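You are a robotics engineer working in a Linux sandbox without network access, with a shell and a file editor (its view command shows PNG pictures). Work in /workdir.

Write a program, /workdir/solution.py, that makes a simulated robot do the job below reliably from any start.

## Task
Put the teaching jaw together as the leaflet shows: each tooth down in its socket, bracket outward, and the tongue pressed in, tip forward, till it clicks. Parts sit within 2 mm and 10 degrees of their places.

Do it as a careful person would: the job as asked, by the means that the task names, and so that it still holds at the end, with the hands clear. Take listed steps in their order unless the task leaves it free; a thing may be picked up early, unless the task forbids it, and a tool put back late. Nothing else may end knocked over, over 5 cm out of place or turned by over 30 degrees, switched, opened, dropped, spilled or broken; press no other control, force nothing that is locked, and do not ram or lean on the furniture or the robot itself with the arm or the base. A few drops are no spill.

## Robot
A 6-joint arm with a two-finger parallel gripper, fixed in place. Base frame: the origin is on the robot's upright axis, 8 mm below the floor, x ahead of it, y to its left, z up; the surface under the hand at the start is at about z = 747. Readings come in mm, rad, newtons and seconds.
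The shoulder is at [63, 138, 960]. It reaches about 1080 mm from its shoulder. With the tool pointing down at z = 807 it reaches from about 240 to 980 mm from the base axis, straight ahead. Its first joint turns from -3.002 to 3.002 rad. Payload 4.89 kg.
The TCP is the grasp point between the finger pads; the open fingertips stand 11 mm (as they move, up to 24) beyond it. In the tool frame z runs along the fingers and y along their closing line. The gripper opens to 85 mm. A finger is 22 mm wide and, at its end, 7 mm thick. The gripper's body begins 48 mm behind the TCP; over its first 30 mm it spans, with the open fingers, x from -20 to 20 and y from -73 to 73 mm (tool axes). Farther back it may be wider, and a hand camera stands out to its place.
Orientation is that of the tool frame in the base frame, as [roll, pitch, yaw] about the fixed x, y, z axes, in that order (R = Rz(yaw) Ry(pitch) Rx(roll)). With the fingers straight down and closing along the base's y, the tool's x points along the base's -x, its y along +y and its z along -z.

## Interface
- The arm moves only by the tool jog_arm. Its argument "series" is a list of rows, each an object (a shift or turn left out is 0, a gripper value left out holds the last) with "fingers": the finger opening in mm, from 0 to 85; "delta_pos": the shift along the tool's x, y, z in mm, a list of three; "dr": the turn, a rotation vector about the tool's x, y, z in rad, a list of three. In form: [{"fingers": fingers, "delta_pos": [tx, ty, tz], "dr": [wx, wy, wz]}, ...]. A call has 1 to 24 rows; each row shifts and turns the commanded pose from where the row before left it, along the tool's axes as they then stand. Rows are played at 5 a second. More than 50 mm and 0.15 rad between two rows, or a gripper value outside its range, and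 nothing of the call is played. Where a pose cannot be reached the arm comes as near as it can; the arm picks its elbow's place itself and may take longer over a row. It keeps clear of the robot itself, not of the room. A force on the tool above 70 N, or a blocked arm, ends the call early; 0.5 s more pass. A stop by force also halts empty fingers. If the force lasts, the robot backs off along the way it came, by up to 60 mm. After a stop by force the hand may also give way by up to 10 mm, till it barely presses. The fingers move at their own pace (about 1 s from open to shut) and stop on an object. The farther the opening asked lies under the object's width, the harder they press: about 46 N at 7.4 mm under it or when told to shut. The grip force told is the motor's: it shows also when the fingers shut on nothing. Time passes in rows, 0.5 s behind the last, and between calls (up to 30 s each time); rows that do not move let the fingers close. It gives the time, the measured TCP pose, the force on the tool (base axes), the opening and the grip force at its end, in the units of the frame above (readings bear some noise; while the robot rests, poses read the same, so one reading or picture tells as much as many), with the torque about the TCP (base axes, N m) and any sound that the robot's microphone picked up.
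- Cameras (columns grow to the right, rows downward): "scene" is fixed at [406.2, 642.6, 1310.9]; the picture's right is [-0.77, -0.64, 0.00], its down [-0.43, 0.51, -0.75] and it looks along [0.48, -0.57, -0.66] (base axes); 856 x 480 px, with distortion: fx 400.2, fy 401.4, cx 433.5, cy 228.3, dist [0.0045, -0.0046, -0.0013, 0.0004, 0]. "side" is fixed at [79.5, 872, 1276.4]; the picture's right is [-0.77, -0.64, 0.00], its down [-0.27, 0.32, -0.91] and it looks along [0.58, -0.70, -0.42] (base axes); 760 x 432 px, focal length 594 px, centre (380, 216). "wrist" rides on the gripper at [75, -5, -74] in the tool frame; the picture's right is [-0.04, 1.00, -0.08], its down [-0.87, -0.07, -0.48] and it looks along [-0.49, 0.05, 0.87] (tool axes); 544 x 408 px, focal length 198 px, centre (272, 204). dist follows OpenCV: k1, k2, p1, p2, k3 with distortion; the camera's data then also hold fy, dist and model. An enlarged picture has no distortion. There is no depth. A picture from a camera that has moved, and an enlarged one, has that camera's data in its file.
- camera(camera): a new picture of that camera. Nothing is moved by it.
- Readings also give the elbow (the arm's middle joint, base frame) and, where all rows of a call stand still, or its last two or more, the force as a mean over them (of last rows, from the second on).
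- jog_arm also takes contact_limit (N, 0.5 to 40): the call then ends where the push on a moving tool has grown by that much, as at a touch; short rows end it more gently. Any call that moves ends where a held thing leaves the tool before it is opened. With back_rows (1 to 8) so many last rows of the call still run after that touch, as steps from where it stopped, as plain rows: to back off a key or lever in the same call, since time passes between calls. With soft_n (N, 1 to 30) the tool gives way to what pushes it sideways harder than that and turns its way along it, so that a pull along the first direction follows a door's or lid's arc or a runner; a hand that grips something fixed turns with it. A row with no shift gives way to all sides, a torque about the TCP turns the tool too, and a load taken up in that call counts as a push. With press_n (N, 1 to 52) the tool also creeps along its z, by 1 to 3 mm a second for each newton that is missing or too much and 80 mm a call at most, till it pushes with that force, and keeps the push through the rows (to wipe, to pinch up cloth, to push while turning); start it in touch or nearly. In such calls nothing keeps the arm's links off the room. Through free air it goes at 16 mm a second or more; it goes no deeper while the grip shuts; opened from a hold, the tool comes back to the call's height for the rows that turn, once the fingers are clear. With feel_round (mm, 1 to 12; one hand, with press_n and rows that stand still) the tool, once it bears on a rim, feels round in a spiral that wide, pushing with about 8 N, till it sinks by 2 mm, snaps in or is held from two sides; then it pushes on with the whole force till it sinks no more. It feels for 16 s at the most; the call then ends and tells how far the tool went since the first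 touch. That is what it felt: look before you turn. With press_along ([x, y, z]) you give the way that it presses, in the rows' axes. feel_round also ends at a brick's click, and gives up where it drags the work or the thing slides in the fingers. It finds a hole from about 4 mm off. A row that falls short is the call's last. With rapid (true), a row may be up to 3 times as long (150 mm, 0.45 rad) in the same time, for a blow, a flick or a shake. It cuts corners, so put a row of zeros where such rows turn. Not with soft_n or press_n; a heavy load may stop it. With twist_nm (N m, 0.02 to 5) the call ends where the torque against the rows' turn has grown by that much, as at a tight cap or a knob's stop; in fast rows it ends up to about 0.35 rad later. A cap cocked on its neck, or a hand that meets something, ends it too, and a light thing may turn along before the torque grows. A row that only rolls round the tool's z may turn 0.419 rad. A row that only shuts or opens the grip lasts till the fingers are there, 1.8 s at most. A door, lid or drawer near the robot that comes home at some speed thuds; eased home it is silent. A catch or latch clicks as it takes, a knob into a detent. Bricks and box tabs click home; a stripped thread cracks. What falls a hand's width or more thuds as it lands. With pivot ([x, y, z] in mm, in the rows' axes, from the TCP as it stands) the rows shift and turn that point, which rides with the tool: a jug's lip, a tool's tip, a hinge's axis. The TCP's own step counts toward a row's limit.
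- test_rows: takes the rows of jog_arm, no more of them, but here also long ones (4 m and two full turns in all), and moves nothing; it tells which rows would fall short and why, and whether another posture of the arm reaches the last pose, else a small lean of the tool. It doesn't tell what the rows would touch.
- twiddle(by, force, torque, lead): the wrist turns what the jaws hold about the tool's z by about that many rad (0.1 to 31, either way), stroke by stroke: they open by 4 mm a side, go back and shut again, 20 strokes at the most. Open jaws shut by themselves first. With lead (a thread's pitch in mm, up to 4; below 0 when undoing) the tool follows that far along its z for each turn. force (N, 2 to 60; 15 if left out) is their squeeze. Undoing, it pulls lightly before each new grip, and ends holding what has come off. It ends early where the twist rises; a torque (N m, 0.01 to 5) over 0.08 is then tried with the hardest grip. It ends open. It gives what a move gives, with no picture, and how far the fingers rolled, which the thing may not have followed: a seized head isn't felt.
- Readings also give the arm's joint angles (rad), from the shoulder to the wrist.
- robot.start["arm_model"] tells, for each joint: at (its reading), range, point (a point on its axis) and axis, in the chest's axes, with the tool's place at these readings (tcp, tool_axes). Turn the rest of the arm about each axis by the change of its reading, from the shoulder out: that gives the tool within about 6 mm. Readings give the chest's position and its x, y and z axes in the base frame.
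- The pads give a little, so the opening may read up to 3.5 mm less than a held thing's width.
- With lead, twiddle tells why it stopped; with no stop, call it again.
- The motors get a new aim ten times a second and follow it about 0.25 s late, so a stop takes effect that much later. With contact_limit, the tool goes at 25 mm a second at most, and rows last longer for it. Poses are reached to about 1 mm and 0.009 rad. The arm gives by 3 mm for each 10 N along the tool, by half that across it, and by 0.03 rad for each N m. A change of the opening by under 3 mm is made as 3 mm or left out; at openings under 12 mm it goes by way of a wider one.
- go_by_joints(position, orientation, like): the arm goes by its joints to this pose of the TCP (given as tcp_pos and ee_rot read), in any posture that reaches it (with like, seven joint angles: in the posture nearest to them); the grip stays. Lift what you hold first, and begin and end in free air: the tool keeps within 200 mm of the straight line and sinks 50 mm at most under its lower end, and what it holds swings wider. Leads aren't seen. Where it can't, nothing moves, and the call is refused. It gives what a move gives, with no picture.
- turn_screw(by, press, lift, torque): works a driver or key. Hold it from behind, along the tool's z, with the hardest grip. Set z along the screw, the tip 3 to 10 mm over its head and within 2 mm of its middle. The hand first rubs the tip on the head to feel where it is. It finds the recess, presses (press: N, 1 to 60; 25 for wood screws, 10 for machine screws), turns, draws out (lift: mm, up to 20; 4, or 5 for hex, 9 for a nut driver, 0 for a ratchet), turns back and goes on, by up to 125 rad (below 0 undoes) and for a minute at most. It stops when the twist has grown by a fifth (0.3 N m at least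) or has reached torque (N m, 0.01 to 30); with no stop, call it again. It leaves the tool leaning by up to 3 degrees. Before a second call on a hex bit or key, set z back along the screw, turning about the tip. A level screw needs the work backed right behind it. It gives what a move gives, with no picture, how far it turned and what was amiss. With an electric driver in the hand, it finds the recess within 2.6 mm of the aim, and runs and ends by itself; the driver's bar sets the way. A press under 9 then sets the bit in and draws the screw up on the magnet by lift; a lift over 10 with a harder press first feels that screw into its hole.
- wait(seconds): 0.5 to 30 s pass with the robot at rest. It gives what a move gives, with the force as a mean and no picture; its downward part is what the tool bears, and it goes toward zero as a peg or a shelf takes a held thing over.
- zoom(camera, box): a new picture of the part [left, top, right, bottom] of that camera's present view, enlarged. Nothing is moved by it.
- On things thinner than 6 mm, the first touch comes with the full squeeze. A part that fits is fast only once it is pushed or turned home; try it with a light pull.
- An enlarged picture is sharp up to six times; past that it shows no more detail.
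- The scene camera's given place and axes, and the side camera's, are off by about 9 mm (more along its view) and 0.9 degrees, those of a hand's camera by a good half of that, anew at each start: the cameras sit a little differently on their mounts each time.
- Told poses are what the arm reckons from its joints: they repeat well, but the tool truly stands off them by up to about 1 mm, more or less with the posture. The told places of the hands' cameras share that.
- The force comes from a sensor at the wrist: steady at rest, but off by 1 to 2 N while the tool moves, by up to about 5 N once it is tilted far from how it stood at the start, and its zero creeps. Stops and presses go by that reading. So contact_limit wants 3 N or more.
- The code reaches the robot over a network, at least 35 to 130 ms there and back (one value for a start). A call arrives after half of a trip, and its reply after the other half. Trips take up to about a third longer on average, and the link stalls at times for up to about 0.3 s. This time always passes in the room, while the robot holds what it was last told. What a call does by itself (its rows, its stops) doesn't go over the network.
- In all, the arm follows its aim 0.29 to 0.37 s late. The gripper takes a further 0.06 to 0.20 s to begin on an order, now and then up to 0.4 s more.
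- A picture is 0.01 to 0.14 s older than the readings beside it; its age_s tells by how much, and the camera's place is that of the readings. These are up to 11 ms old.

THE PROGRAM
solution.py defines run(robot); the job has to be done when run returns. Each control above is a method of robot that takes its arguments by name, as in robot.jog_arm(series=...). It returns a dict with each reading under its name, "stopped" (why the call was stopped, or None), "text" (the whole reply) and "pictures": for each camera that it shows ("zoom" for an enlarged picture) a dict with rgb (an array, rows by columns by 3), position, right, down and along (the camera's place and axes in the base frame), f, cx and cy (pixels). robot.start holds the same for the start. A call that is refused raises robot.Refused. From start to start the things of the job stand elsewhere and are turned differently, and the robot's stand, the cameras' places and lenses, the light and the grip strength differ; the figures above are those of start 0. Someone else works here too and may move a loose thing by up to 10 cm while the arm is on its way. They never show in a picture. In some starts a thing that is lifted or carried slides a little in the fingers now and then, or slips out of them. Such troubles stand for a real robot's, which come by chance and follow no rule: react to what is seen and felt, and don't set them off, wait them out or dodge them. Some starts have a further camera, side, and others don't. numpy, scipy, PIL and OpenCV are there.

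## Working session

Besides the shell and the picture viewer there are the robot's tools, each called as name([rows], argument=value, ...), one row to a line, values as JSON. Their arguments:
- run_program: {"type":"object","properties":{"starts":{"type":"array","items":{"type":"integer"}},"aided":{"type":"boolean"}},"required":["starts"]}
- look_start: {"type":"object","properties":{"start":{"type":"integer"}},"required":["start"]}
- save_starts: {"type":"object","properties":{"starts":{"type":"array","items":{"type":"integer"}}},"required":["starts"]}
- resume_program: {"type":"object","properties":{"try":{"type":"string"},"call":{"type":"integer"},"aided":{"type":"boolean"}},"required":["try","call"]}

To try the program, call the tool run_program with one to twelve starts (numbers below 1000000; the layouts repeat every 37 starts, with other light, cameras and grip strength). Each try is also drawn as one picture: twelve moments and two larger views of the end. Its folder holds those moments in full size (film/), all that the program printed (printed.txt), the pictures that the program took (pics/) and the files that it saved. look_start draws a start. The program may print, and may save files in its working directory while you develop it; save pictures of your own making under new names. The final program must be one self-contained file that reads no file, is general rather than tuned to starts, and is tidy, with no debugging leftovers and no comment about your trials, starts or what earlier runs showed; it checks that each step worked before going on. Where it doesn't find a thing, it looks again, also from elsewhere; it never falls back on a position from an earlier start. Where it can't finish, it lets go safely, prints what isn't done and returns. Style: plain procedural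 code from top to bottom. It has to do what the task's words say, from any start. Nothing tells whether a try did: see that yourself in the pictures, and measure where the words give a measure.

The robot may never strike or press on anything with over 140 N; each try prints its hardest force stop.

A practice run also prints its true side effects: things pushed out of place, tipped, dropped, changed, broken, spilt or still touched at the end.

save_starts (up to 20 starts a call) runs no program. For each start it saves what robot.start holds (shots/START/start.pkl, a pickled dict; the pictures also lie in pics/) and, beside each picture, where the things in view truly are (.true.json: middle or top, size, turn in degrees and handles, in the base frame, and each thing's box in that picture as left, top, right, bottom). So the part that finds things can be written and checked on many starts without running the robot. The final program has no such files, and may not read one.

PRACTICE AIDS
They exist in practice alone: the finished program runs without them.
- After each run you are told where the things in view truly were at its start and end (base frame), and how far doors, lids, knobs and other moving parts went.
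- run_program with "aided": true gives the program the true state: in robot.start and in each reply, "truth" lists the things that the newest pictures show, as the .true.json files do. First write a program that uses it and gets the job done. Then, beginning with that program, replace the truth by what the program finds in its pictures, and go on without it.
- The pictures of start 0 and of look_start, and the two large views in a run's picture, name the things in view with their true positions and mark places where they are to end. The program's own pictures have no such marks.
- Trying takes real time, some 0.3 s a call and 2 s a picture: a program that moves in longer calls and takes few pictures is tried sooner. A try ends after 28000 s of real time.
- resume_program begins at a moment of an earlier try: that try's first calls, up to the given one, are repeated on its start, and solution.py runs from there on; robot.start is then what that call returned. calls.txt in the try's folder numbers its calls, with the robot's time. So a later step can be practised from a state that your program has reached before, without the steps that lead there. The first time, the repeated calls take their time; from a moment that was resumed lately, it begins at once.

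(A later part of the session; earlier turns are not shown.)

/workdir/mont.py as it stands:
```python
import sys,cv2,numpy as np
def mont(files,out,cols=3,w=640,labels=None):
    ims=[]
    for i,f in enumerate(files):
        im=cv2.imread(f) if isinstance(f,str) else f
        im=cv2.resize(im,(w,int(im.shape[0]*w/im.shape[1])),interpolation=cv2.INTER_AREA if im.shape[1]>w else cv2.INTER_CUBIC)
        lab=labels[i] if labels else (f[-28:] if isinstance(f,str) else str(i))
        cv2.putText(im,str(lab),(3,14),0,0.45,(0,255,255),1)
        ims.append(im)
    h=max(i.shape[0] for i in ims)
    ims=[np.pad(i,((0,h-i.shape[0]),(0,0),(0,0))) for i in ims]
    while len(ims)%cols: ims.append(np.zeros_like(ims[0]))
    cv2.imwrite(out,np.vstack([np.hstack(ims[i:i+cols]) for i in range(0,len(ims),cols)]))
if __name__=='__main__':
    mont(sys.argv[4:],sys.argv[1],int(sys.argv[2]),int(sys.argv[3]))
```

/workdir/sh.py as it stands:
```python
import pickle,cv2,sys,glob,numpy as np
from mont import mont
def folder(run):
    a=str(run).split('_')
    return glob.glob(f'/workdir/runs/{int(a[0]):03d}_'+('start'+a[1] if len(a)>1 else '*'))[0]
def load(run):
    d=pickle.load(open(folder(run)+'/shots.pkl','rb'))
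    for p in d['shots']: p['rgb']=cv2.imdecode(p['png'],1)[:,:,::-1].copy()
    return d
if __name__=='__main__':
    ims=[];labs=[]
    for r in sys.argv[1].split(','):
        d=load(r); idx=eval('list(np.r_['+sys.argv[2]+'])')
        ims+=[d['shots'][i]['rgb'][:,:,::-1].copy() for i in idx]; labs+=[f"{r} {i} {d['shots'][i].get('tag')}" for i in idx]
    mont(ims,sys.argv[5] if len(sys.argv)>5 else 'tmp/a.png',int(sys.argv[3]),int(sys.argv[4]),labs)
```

View /workdir/tmp/a.png

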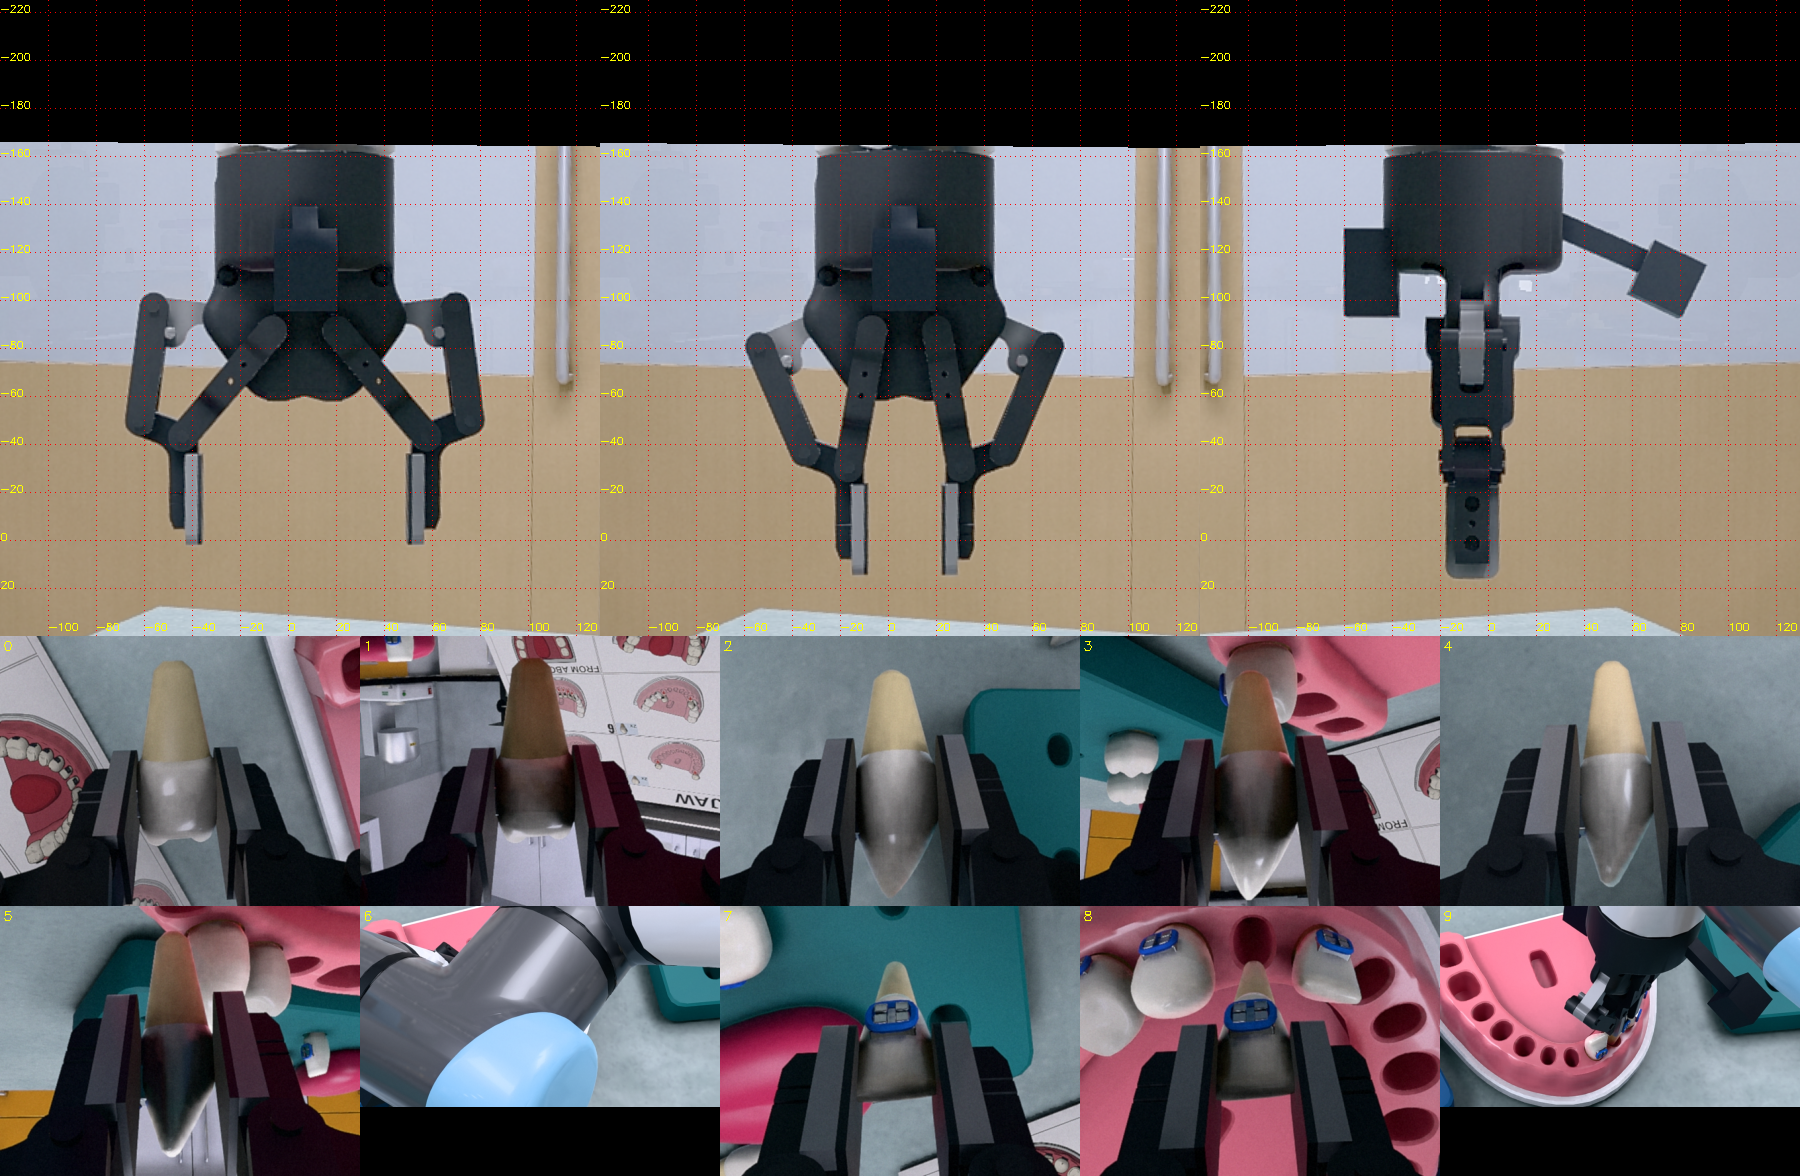

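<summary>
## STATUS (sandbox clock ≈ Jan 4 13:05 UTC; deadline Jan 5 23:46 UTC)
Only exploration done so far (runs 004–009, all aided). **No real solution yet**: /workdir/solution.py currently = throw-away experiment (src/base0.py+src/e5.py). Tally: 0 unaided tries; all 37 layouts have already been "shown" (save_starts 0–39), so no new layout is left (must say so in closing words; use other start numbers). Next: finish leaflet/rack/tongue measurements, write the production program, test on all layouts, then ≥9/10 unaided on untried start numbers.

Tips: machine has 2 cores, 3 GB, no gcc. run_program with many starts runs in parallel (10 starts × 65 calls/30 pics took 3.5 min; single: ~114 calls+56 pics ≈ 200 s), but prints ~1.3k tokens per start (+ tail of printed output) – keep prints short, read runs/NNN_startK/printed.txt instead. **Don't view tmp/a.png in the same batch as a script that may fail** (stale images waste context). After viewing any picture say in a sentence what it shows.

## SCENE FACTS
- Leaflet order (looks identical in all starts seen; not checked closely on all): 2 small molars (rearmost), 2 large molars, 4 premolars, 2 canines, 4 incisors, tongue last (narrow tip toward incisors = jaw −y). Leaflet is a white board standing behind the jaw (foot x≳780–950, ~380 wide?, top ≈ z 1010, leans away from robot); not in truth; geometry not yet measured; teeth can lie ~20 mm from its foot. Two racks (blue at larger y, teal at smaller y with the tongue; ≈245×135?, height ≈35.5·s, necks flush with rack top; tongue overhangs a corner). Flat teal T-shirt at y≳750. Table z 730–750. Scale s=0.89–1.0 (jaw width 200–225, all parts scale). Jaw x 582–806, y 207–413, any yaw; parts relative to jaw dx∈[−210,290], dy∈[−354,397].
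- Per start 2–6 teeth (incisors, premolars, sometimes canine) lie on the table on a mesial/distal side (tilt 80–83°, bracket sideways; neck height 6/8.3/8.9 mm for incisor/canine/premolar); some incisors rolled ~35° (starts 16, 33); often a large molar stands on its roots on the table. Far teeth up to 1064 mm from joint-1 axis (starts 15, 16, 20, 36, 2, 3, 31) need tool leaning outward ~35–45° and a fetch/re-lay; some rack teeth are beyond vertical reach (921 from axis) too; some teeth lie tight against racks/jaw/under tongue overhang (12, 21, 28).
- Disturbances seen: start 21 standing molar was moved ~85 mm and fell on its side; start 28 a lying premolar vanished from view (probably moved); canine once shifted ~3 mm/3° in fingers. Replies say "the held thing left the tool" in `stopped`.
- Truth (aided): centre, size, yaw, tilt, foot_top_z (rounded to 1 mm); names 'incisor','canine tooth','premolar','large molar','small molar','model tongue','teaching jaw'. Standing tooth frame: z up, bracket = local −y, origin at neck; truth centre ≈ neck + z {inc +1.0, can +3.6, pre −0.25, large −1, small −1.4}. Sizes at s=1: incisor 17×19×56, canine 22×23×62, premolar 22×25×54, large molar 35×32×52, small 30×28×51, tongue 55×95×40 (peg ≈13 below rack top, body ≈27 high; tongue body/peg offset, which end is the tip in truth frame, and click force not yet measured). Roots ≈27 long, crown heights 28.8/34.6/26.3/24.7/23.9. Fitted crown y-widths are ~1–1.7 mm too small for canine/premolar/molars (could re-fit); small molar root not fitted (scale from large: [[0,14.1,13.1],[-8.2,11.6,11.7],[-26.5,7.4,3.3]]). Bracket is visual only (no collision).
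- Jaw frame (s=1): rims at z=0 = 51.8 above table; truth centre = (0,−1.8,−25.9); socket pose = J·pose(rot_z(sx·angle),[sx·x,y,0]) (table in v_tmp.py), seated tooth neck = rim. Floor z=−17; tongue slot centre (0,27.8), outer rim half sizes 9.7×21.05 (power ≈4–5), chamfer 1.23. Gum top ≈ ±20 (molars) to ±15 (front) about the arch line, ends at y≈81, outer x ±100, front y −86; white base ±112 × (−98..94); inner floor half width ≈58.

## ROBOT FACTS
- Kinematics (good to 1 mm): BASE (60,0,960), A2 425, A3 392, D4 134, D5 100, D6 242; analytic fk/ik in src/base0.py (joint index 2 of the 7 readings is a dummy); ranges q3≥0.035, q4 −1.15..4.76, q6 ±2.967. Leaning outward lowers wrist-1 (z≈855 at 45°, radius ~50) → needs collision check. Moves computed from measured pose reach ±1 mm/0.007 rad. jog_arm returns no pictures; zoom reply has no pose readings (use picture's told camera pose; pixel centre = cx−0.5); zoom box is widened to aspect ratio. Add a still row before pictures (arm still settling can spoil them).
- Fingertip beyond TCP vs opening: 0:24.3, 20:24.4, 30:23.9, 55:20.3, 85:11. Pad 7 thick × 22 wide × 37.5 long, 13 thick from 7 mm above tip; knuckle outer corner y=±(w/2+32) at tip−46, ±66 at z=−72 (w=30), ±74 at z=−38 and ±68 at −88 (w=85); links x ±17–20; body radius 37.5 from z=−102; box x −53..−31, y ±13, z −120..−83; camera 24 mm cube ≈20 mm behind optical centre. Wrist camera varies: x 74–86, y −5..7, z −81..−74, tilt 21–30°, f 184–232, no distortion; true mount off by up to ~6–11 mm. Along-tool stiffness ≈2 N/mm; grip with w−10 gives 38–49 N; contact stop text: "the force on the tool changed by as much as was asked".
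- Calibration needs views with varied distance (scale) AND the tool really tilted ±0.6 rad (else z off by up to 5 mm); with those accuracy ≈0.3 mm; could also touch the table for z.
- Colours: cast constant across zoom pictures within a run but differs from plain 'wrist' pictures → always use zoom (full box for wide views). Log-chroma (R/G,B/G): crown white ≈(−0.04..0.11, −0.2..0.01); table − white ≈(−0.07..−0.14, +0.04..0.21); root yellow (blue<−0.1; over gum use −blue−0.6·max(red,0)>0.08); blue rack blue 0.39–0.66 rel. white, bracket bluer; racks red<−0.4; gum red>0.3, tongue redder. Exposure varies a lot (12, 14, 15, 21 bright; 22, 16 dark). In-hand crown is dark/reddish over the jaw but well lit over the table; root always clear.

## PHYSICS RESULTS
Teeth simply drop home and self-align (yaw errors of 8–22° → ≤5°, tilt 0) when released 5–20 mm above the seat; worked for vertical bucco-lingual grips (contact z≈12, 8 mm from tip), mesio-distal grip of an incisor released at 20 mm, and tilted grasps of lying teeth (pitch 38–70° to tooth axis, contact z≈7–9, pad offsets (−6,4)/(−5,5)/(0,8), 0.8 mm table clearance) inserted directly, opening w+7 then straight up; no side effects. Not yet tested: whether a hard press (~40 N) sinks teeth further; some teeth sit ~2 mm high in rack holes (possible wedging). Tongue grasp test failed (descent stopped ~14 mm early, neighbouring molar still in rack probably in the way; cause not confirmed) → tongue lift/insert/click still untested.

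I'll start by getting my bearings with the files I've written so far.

```bash
cd /workdir && ls && ls src runs && cat src/p1_geom.py && cat src/base0.py
```

```text
c1.py
c2.py
c3.py
cal.pkl
cal5.pkl
cal6.pkl
dev.py
dev0.py
g1.py
items.pkl
items2.pkl
j1.py
j2.py
j3.py
j4.py
j5.py
l1.py
mont.py
pics
runs
sh.py
shapes.pkl
shots
solution.py
src
start0
t1.py
t2.py
t3.py
tab.py
tmp
runs:
002_start1
004_start0
005_start0
006_start11
007_start12
007_start13
007_start14
007_start15
007_start16
007_start18
007_start21
007_start22
007_start28
007_start33
008_start0
009_start11

src:
base0.py
e1.py
e2.py
e3.py
e4.py
e5.py
f_tmp.py
p1_geom.py
v_tmp.py
"""Put the teaching jaw together: the teeth from the back to the front, then the tongue.

The hand camera is calibrated on the jaw's sockets. Every part is then measured by fitting
its shape to pictures: where it rests, in the fingers, and at last in its seat.
Lengths are in mm, angles in rad, poses are 4 x 4 matrices in the base frame.
"""
from types import SimpleNamespace as Record

import cv2
import numpy as np
from scipy.optimize import least_squares
from scipy.spatial.transform import Rotation

S = Record()  # what is known of the robot and the table at present


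# ---------------------------------------------------------------- geometry

UP = np.array([0.0, 0.0, 1.0])
DOWN = np.diag([-1.0, 1.0, -1.0])  # the tool's axes with the fingers straight down


def norm(v):
    return np.linalg.norm(v, axis=-1)


def unit(v):
    v = np.asarray(v, float)
    return v / np.maximum(norm(v), 1e-9)[..., None]


def wrap(angle):
    return (angle + np.pi) % (2 * np.pi) - np.pi


def heading(v):
    return np.arctan2(v[1], v[0])


def flat(angle):
    return np.array([np.cos(angle), np.sin(angle), 0.0])


def rot(v):
    v = np.array(v, float)
    return cv2.Rodrigues(v)[0] if v.ndim == 1 else Rotation.from_rotvec(v).as_matrix()


def rot_x(angle):
    return rot(np.multiply.outer(angle, [1, 0, 0]))


def rot_y(angle):
    return rot(np.multiply.outer(angle, [0, 1, 0]))


def rot_z(angle):
    return rot(np.multiply.outer(angle, [0, 0, 1]))


def turn_of(R):
    return Rotation.from_matrix(R).as_rotvec()


def swing(a, b):
    """The least turn that takes direction a to direction b."""
    axis = np.cross(a, b)
    return rot(unit(axis) * np.arctan2(norm(axis), np.sum(a * b, -1))[..., None])


def pose(R, p):
    R, p = np.asarray(R), np.asarray(p)
    T = np.zeros(np.broadcast_shapes(R.shape[:-2], p.shape[:-1]) + (4, 4))
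    T[..., :3, :3], T[..., :3, 3], T[..., 3, 3] = R, p, 1
    return T


def moved(T, shift):
    return pose(T[..., :3, :3], T[..., :3, 3] + shift)


def inv(T):
    return np.linalg.inv(T)


def apply(T, points):
    """Points given in the frame T (or in each of a stack of frames), in the outer frame."""
    shift = T[:3, 3] if T.ndim == 2 else T[:, None, :3, 3]
    return np.asarray(points, float) @ np.swapaxes(T[..., :3, :3], -1, -2) + shift


def oval(a, b, power, count=24):
    """A level ring of points between an ellipse (power 2) and a rectangle."""
    t = np.linspace(0, 2 * np.pi, count, endpoint=False)
    r = (abs(np.cos(t)) ** power + abs(np.sin(t)) ** power) ** (-1 / power)
    return np.column_stack([a * r * np.cos(t), b * r * np.sin(t), 0 * t])


def grid(*axes):
    return np.stack(np.meshgrid(*axes, indexing="ij"), -1).reshape(-1, len(axes)).astype(float)


import numpy as np, cv2, pickle, time
from scipy.spatial.transform import Rotation as Rot
from types import SimpleNamespace
S = SimpleNamespace()
DOWN = np.diag([-1.0, 1.0, -1.0])
def unit(v):
    v = np.asarray(v, float); return v / np.linalg.norm(v)
def rotv(v): return cv2.Rodrigues(np.asarray(v, float))[0]
def logr(R): return Rot.from_matrix(R).as_rotvec()
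def rotz(a): return rotv([0, 0, a])
def roty(a): return rotv([0, a, 0])
def rotx(a): return rotv([a, 0, 0])
def pose(R, p):
    T = np.eye(4); T[:3, :3] = R; T[:3, 3] = p; return T
def inv(T): return pose(T[:3, :3].T, -T[:3, :3].T @ T[:3, 3])
def app(T, p): return np.asarray(p, float) @ T[:3, :3].T + T[:3, 3]
def wrap(a): return (a + np.pi) % (2 * np.pi) - np.pi
BASE = np.array([60.0, 0, 960]); A2, A3, D4, D5, D6 = 425.0, 392.0, 134.0, 100.0, 242.0
def fk(q):
    R1 = rotz(q[0]); R2 = R1 @ roty(q[1]); R3 = R2 @ roty(q[2]); R4 = R3 @ roty(-q[3])
    R = R4 @ rotx(np.pi / 2 - q[4]) @ rotz(-q[5]) @ DOWN
    return pose(R, BASE + A2 * R2[:, 2] + A3 * R3[:, 2] + D4 * R1[:, 1] + D5 * R4[:, 0] + D6 * R[:, 2])
def ik(T):
    R = T[:3, :3]; P = T[:3, 3] - D6 * R[:, 2] - BASE
    r = np.hypot(P[0], P[1])
    if r < D4 + 40: return None
    q1 = np.arctan2(P[1], P[0]) - np.arcsin(D4 / r)
    R1 = rotz(q1); z = R1.T @ R[:, 2]; P = R1.T @ P
    pitch = np.arctan2(-z[0], -z[2]); side = np.arcsin(z[1])
    wx, wz = P[0] - D5 * np.cos(pitch), P[2] + D5 * np.sin(pitch)
    c = (wx * wx + wz * wz - A2 ** 2 - A3 ** 2) / (2 * A2 * A3)
    if abs(c) > 0.9993: return None
    q3 = np.arccos(c); q2 = np.arctan2(wx, wz) - np.arctan2(A3 * np.sin(q3), A2 + A3 * c)
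    M = (R1 @ roty(pitch) @ rotx(side)).T @ R @ DOWN
    return np.array([q1, q2, q3, q2 + q3 - pitch, np.pi / 2 - side, -np.arctan2(M[1, 0], M[0, 0])])
def note(r):
    S.last = r
    S.T = pose(Rot.from_euler('xyz', r['ee_rot']).as_matrix(), r['tcp_pos'])
    S.q = np.delete(np.array(r['joint angles']), 2)
    return r
def begin(robot):
    S.robot = robot; note(robot.start); S.shots = []
    w = robot.start['pictures'].get('wrist') or robot.camera(camera='wrist')['pictures']['wrist']
    S.w = w
    S.X = inv(S.T) @ campose(w)
def campose(p): return pose(np.column_stack([p['right'], p['down'], p['along']]), p['position'])
def rows_for(T0, Ts, fingers=None):
    rows = []
    for T in Ts:
        D = inv(T0) @ T
        row = {'delta_pos': [float(x) for x in D[:3, 3]], 'dr': [float(x) for x in logr(D[:3, :3])]}
        if fingers is not None: row['fingers'] = float(fingers)
        rows.append(row); T0 = T
    return rows
def between(T0, T1, step=45, turn=0.13):
    q0, q1 = ik(T0), ik(T1)
    n = int(max(np.linalg.norm(T1[:3, 3] - T0[:3, 3]) / step, 0)) + 1
    while True:
        Ts = [pose(fk(q0 + (q1 - q0) * t)[:3, :3], T0[:3, 3] + (T1[:3, 3] - T0[:3, 3]) * t) for t in np.linspace(0, 1, n + 1)]
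        m = max(np.linalg.norm(logr(a[:3, :3].T @ b[:3, :3])) for a, b in zip(Ts, Ts[1:]))
        if m <= turn: return Ts[1:]
        n = int(n * m / turn) + 1
def play(rows, **kw):
    for i in range(0, len(rows), 24):
        r = note(S.robot.jog_arm(series=rows[i:i + 24], **kw))
        if r['stopped']: print('stopped:', r['stopped']); break
    return r
def move(*Ts, fingers=None, step=45, turn=0.13, **kw):
    path = []; T0 = S.T
    for T in Ts:
        path += between(T0, T, step, turn); T0 = T
    return play(rows_for(S.T, path, fingers), **kw)
def grip(w): return play([{'fingers': float(w)}])
def up(T, d): return pose(T[:3, :3], T[:3, 3] + [0, 0, d])
def tool(yaw, lean=0, lean_dir=0):
    """tool z leans towards lean_dir"""
    return rotv(np.array([np.sin(lean_dir), -np.cos(lean_dir), 0]) * lean) @ rotz(yaw) @ DOWN
def zoom_at(p, half, cam='wrist', tag=''):
    if cam == 'wrist': C = S.T @ S.X; w = S.w
    else: w = S.cams[cam]; C = campose(w)
    c = app(inv(C), p); H, W = w['rgb'].shape[:2]
    u, v = w['f'] * c[0] / c[2] + w['cx'], w['f'] * c[1] / c[2] + w['cy']
    h = min(max(w['f'] * half / c[2], H / 12), H / 2); b = h * W / H
    u = np.clip(u, b, W - b); v = np.clip(v, h, H - h)
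    box = [int(round(x)) for x in (u - b, v - h, u + b, v + h)]
    r = S.robot.zoom(camera=cam, box=box)
    pic = r['pictures']['zoom']; pic['T'] = S.T.copy(); pic['tag'] = tag; pic['cam'] = cam; pic['box'] = box; pic['truth'] = r.get('truth'); pic['opening']=S.last['opening']
    S.shots.append(pic); return pic
def dump():
    for p in S.shots: p['png'] = cv2.imencode('.png', p.pop('rgb')[:, :, ::-1])[1]
    pickle.dump({'shots': S.shots, 'X': S.X}, open('shots.pkl', 'wb'))
def show(tag=''):
    r = S.last
    print(tag, r['time'], r['tcp_pos'], r['ee_rot'], 'F', r['force'], 'M', r['moment'], 'op', r['opening'], r['gripper_force'], r['stopped'], [l for l in r['text'].split('\n') if l.split(':')[0] not in ('time','tcp_pos','ee_rot','force','moment','opening','gripper_force','joint angles','elbow','chest position','chest axes',"joints allow a turn about the tool's z of")])
```

```bash
cd /workdir && cat src/v_tmp.py && cat src/f_tmp.py && cat dev.py
```

```text
SOCKETS = [("incisor", 9.62, -70.70, 11.4, 7.0, 9.4, 2.2), ("incisor", 27.44, -63.40, 31.9, 7.0, 9.4, 2.2),
           ("canine", 43.84, -49.30, 47.4, 9.2, 10.9, 2.1), ("premolar", 57.67, -29.75, 60.0, 9.2, 11.3, 2.2),
           ("premolar", 67.74, -7.98, 69.5, 9.2, 11.3, 2.2), ("large molar", 76.12, 21.57, 78.3, 15.3, 14.25, 3.0),
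           ("small molar", 80.45, 56.15, 87.1, 13.25, 12.6, 3.0)]
CHAMFER=1.23
def rims(inset=0,depth=0):
    return np.array([apply(pose(rot_z(sx*np.radians(an)),[sx*x,y,-depth]),oval(a-inset,b-inset,n)) for k,x,y,an,a,b,n in SOCKETS for sx in (1,-1)])
def camera_of(pic): return pic.told @ S.mount
def project(pic, points):
    C = camera_of(pic); c = (points - C[:3, 3]) @ C[:3, :3]
    return c[..., :2] / np.maximum(c[..., 2:], 5) * pic.f + pic.centre
def sample(image, uv):
    flat_uv = uv.reshape(-1, uv.shape[-2], 2).astype(np.float32)
    out = cv2.remap(image, flat_uv, None, cv2.INTER_LINEAR, borderMode=cv2.BORDER_CONSTANT, borderValue=(np.nan,)*4)
    return out.reshape(uv.shape[:-1] + image.shape[2:])
def nudge(v): return pose(rot(v[3:6] / 500), v[:3])
def jaw_pose(j): return pose(rot_z(j[3] / 100) * j[4] / 100, j[:3])
def rim_shift(pic, J, reach):
    g = np.log(pic.rgb[:, :, 1] + np.float32(25))
    a, b = project(pic, apply(J, rims(2.5))).reshape(-1,2), project(pic, apply(J, rims(-1))).reshape(-1,2)
    k = pic.f / norm(camera_of(pic)[:3, 3] - J[:3, 3])
    shifts = grid(*[np.arange(-reach, reach + 0.1, 0.8) * k] * 2)[:, None]
    sc = np.nansum(np.clip(sample(g, b + shifts) - sample(g, a + shifts), -0.5, 0.5), 1)
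    return shifts[sc.argmax(), 0]
def rim_edges(pic, J, reach, shift=0):
    P = rims(); o = project(pic, apply(J, P)) + shift; inn = project(pic, apply(J, rims(CHAMFER, CHAMFER))) + shift
    t = np.roll(o, -1, 1) - np.roll(o, 1, 1); n = unit(np.stack([-t[..., 1], t[..., 0]], -1))
    k = pic.f / norm(camera_of(pic)[:3, 3] - J[:3, 3]); ds = np.arange(-reach * k, reach * k, 0.2)
    g = cv2.GaussianBlur(np.log(pic.rgb[:, :, 1] + np.float32(25)), (0, 0), 0.6)
    def step(c): return sample(g, c[:, :, None] + (ds + 0.6)[:, None] * n[:, :, None]) - sample(g, c[:, :, None] + (ds - 0.6)[:, None] * n[:, :, None])
    sep = np.sum((o - inn) * n, -1)
    sc = np.sqrt(abs(step(o))) + np.sqrt(np.maximum(step(inn), 0)) * (sep > 0)[..., None]
    ok = sc.max(-1) > 0.35
    return P[ok], (o + ds[sc.argmax(-1)][..., None] * n)[ok], n[ok]
def calibrate(pics, j):
    x = np.r_[np.zeros(6), j, np.zeros(3 * len(pics))]
    S.mount = np.eye(4)
    for it in range(4):
        J = jaw_pose(x[6:11])
        obs = [rim_edges(p, J, 1.5 if it < 2 else 0.8, rim_shift(p, J, 14 if it == 0 else 3) if it < 2 else 0) for p in pics]
        def misfit(x):
            S.mount = nudge(x[:6]); J = jaw_pose(x[6:11])
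            e = np.concatenate([np.sum((project(p, apply(J, P) + d) - uv) * n, 1) for p, (P, uv, n), d in zip(pics, obs, x[11:].reshape(-1, 3))])
            return np.r_[e / (1 + (e / 0.7) ** 2) ** 0.25, x[:6] / 4, x[11:] / 0.2, (x[8]-j[2])/0.3, (x[10]-j[4])/0.15]
        r = least_squares(misfit, x, max_nfev=12); x = r.x; S.mount = nudge(x[:6])
    return x, np.std(r.fun), len(r.fun)
# crown rings: z, half width, front y, back y ; root rings ; bracket z, y, half w, half h
SHAPES = {
 "incisor": dict(power=2.8, crown=[[0,5,-7.4,7.4],[4,6.2,-8.2,8.2],[9,7.2,-8,7.5],[14,8,-7.5,6],[20,8.4,-6,3],[25,8.4,-4.5,.5],[28,7,-3,-1]], root=[[0,5,7.4],[-26,2.3,3.3],[-28,1,1.6]], bracket=[14.5,-10.8,5,5]),
 "canine": dict(power=2.2, crown=[[0,7,-9,9],[5,9,-10,10],[11,10.5,-10,10],[17,11,-9.5,8],[23,9.5,-8,4.5],[28,6,-5.5,1],[32,1,-3,-2]], root=[[0,7,9],[-28,3.2,4],[-30,1.6,2]], bracket=[15,-12.8,5,5]),
 "premolar": dict(power=2.4, crown=[[0,7,-9.3,9.3],[4,9,-10.8,10.8],[9,10.5,-11,11],[14,11,-11,11],[19,10,-9.7,9.7],[23,6.5,-8,8],[26,1.5,-6,6]], root=[[0,7,9.3],[-26,3.2,4.2],[-28,1.6,2]], bracket=[12,-14,5,5]),
 "large molar": dict(power=3.0, crown=[[0,13.2,-12.2,12.2],[3,15.5,-14,14],[8,17.3,-15,15],[13,17.5,-15,15],[18,16.5,-14,14],[22,14,-12,12],[25,10,-8,8]], root=[[0,13.2,12.2],[-8,12,11],[-27,9,5]], bracket=[12,-17.5,5,5]),
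 "small molar": dict(power=3.0, crown=[[0,11.2,-10.6,10.6],[3,13.3,-12,12],[8,14.8,-13,13],[13,15,-13,13],[18,14,-12,12],[21.5,12,-10,10],[24,8.5,-7,7]], root=[[0,11.2,10.6],[-8,10.2,9.5],[-27,7.7,4.3]], bracket=[11.5,-15.5,5,5]),
}
for sh in SHAPES.values(): sh['crown']=[r+[sh['power']] for r in sh['crown']]
def tooth_pieces(sh):
    rp=2.2 if sh['root'][0][1]<10 else 3.0
    crown = [oval(a, (y1 - y0) / 2, n, 32) + [0, (y0 + y1) / 2, z] for z, a, y0, y1, n in sh["crown"]]
    root = [oval(a, b, rp, 32) + [0, 0, z] for z, a, b in sh["root"]]
    z, y, w, h = sh["bracket"]
    bracket = [oval(w, h, 3.5, 16)[:, [0, 2, 1]] + [0, y + d, z] for d in (0.2, 1.5)]
    return [np.vstack(p) for p in (crown, root, bracket)]
def ramp(x, zero, one): return np.clip((x - zero) / (one - zero), 0, 1)
def shades(pic):
    lg = np.log(cv2.GaussianBlur(pic.rgb.astype(np.float32), (0, 0), 0.8) + 8)
    return lg[..., 1], lg[..., 0] - lg[..., 1], lg[..., 2] - lg[..., 1]
def classify(pic):
    light, red, blue = shades(pic)
    red, blue = red - S.white[0], blue - S.white[1]
    cool = S.table_colour - S.white; cool = cool[0] - cool[1]
    lit = ramp(light, 3.6, 4.1)
    ivory = ramp(red - blue, 0.75 * cool, 0.35 * cool) * ramp(red + 0.3 * np.minimum(blue, 0), 0.2, 0.1) * ramp(red, -0.3, -0.15) * lit
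    yellow = ramp(blue, -0.07, -0.14)
    ring = ramp(blue, 0.35, 0.55) * (0.3 + 0.7 * ramp(blue, S.rack_blue + 0.03, S.rack_blue + 0.15))
    pic.maps = np.dstack([ivory * (1 - yellow), ivory * yellow, ring, ramp(red, 0.2, 0.35)]).astype(np.float32)
    pic.look = np.dstack([light, 1.5 * red, 2.5 * blue]).astype(np.float32)
def outlines(pic, pieces, T, sunk):
    """(piece number, corner points, their pixels), from the farthest piece to the nearest."""
    eye = apply(inv(T), camera_of(pic)[:3, 3])
    order = [0] if sunk else [1, 0] if eye[2] > 0 else [0, 1]
    order = order + [2] if eye[1] < pieces[2][0, 1] + 0.1*norm(eye) else [2] + order
    out = []
    for k in order:
        P = apply(T, pieces[k]); uv = project(pic, P)
        hull = cv2.convexHull(uv.astype(np.float32), returnPoints=False)[:, 0]
        out.append((k, P[hull], uv[hull], hull))
    return out
def edges(pic, pieces, T, sunk, reach, dense=1):
    C = camera_of(pic); pix = pic.f / ((T[:3, 3] - C[:3, 3]) @ C[:3, 2])
    pts = np.zeros((0, 11))
    for k, P, uv, hull in outlines(pic, pieces, T, sunk):
        corner = np.column_stack([P, uv]); side = np.roll(corner, -1, 0) - corner
        length = norm(side[:, 3:]); ends = np.cumsum(length)
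        normal = side[:, [4, 3]] * [1, -1] / length[:, None]
        n = (40, 28, 12)[k]*dense; at = (np.arange(n) + 0.5) / n * ends[-1]; i = np.searchsorted(ends, at)
        fr = 1 - (ends[i] - at) / length[i]
        new = np.column_stack([corner[i] + side[i] * fr[:, None], normal[i], np.full(n, k), hull[i], np.roll(hull,-1)[i], fr])
        free = (pts[:, 3:5] @ normal.T - np.sum(uv * normal, 1)).max(1, initial=-1) > 0.3 * pix
        pts = np.vstack([pts[free], new])
    P, uv, normal, piece = pts[:, :3], pts[:, 3:5], pts[:, 5:7], pts[:, 7].astype(int)
    step = max(reach * pix / 12, 0.3); w = 5
    line = uv[:, None] + (np.arange(-12 - w, 13 + w) * step)[:, None] * normal[:, None]
    own = sample(pic.maps, line)[np.arange(len(P)), :, piece]
    total = np.cumsum(own, 1); total = np.column_stack([0*total[:,0], total])
    drop = (total[:, w:w+25] - total[:, :25] - total[:, 2*w+1:] + total[:, w+1:w+26]) / w
    look = sample(pic.look, line); e = int(np.clip(round(0.8 / step), 1, 3))
    change = norm(look[:, w+e:w+e+25] - look[:, w-e:w-e+25])
    merit = 0.6 * drop + change / (change + 0.2) * (0.5 + 0.5 * (total[:, w:w+25] - total[:, :25]) / w) - 0.12 * np.linspace(-1, 1, 25) ** 2
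    merit = np.nan_to_num(merit)
    off = (merit.argmax(1) - 12) * step
    weight = ramp(merit.max(1), 0.1, 0.6) * np.isfinite(own).all(1)
    c = (P - C[:3, 3]) @ C[:3, :3]
    across = np.column_stack([normal, -np.sum(normal * c[:, :2], 1) / c[:, 2]]) @ C[:3, :3].T
    S.dbg = (pts, off)
    return P, across, off * c[:, 2] / pic.f, weight
def fit(pics, pieces, T, sunk, slack, reaches=(6, 4, 2.5, 1.5, 1), axes=np.eye(3)):
    total = np.zeros(6); prior = np.kron(np.eye(2), axes.T) / np.array(slack, float)[:, None]; prior = prior.T @ prior
    for reach in reaches:
        P, across, off, weight = (np.concatenate(x) for x in zip(*[edges(p, pieces, T, sunk, reach) for p in pics]))
        c = apply(T, [0, 0, 10]); A = np.column_stack([across, np.cross(P - c, across)]); d = np.zeros(6)
        for soft in (0.8, 0.4, 0.25):
            w = weight / (1 + ((off - A @ d) / (soft * reach)) ** 2) / (0.3 * reach) ** 2
            d = np.linalg.solve(A.T @ (A * w[:, None]) + prior, A.T @ (w * off) - prior @ total)
        total += d; R = rot(d[3:]); T = pose(R, c + d[:3] - R @ c) @ T
    return T
def agreement(pics, pieces, T, sunk):
    good = all_ = 0
    for pic in pics:
        outs = outlines(pic, pieces, T, sunk)
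        uv = np.vstack([o[2] for o in outs]); lo, hi = uv.min(0), uv.max(0); step = (hi - lo).max() / 50
        lo = lo - 7 * step; label = np.full((64, 64), 3, np.uint8)
        for k, P, uv, _ in outs: cv2.fillConvexPoly(label, np.round((uv - lo) / step * 16).astype(np.int32), k, shift=4)
        m = np.nan_to_num(sample(pic.maps, lo + np.mgrid[:64, :64].T * step))
        near = cv2.dilate((label < 3).astype(np.uint8), np.ones((9, 9))) > 0
        for k, w in enumerate((1, 0 if sunk else 1, 2)):
            good += w * m[..., k][label == k].sum()
            all_ += w * ((label == k).sum() * (1 if k < 2 else 0.6) + np.maximum(m[..., k] - 0.3 * (k == 2) * (label == 3), 0)[near & (label != k)].sum())
    return good / all_
import pickle,sys,time
for f in ('p1_geom','v_tmp'): exec(open(f'/workdir/src/{f}.py').read())
from sh import load,folder
from mont import mont
np.set_printoptions(precision=2,suppress=True,linewidth=190)
def topic(p):
    return Record(rgb=p['rgb'],f=p['f'],centre=np.array([p['cx']-0.5,p['cy']-0.5]),told=pose(np.column_stack([p['right'],p['down'],p['along']]),p['position']),tag=p.get('tag'),truth=p.get('truth'),target=p.get('target'),T=p.get('T'),opening=p.get('opening'))
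RUNS=['7_%d'%s for s in (12,14,15,21,22,28,13,18,16,33)]
exec(open('/workdir/src/f_tmp.py').read())
def draw(pic,pieces,T,sunk,im=None):
    im=pic.rgb[:,:,::-1].copy() if im is None else im
    for o in outlines(pic,pieces,T,sunk): cv2.polylines(im,[np.round(o[2]*16).astype(np.int32)],True,[(0,0,255),(255,0,255),(0,255,0),(0,255,255)][o[0]],1,cv2.LINE_AA,4)
    return im
def dev_colours(pics):
    W=[];Tb=[];B=[]
    for p in pics:
        if p.target is None or p.tag in('jaw','survey'): continue
        l,r,b=shades(p); 
        t=min(p.truth,key=lambda t:norm(np.array(t['centre'])-p.target))
        if t['tilt']>5: 
            k=(abs(r)<0.3)&(l>4); Tb.append([np.median(r[k]),np.median(b[k])])
        elif 'molar' in p.tag:
            u,v=project(p,np.array(t['centre'])+[0,0,18]).astype(int); W.append([np.median(r[v-15:v+15,u-15:u+15]),np.median(b[v-15:v+15,u-15:u+15])])
        if (r<-0.4).mean()>0.3: B.append(np.percentile(b[r<-0.4],80))
    S.white=np.nanmedian(W,0); S.table_colour=np.median(Tb,0); S.rack_blue=max(B)-S.white[1]
def kind_of(t): return t['name'].replace(' tooth','').replace('model ','')
```

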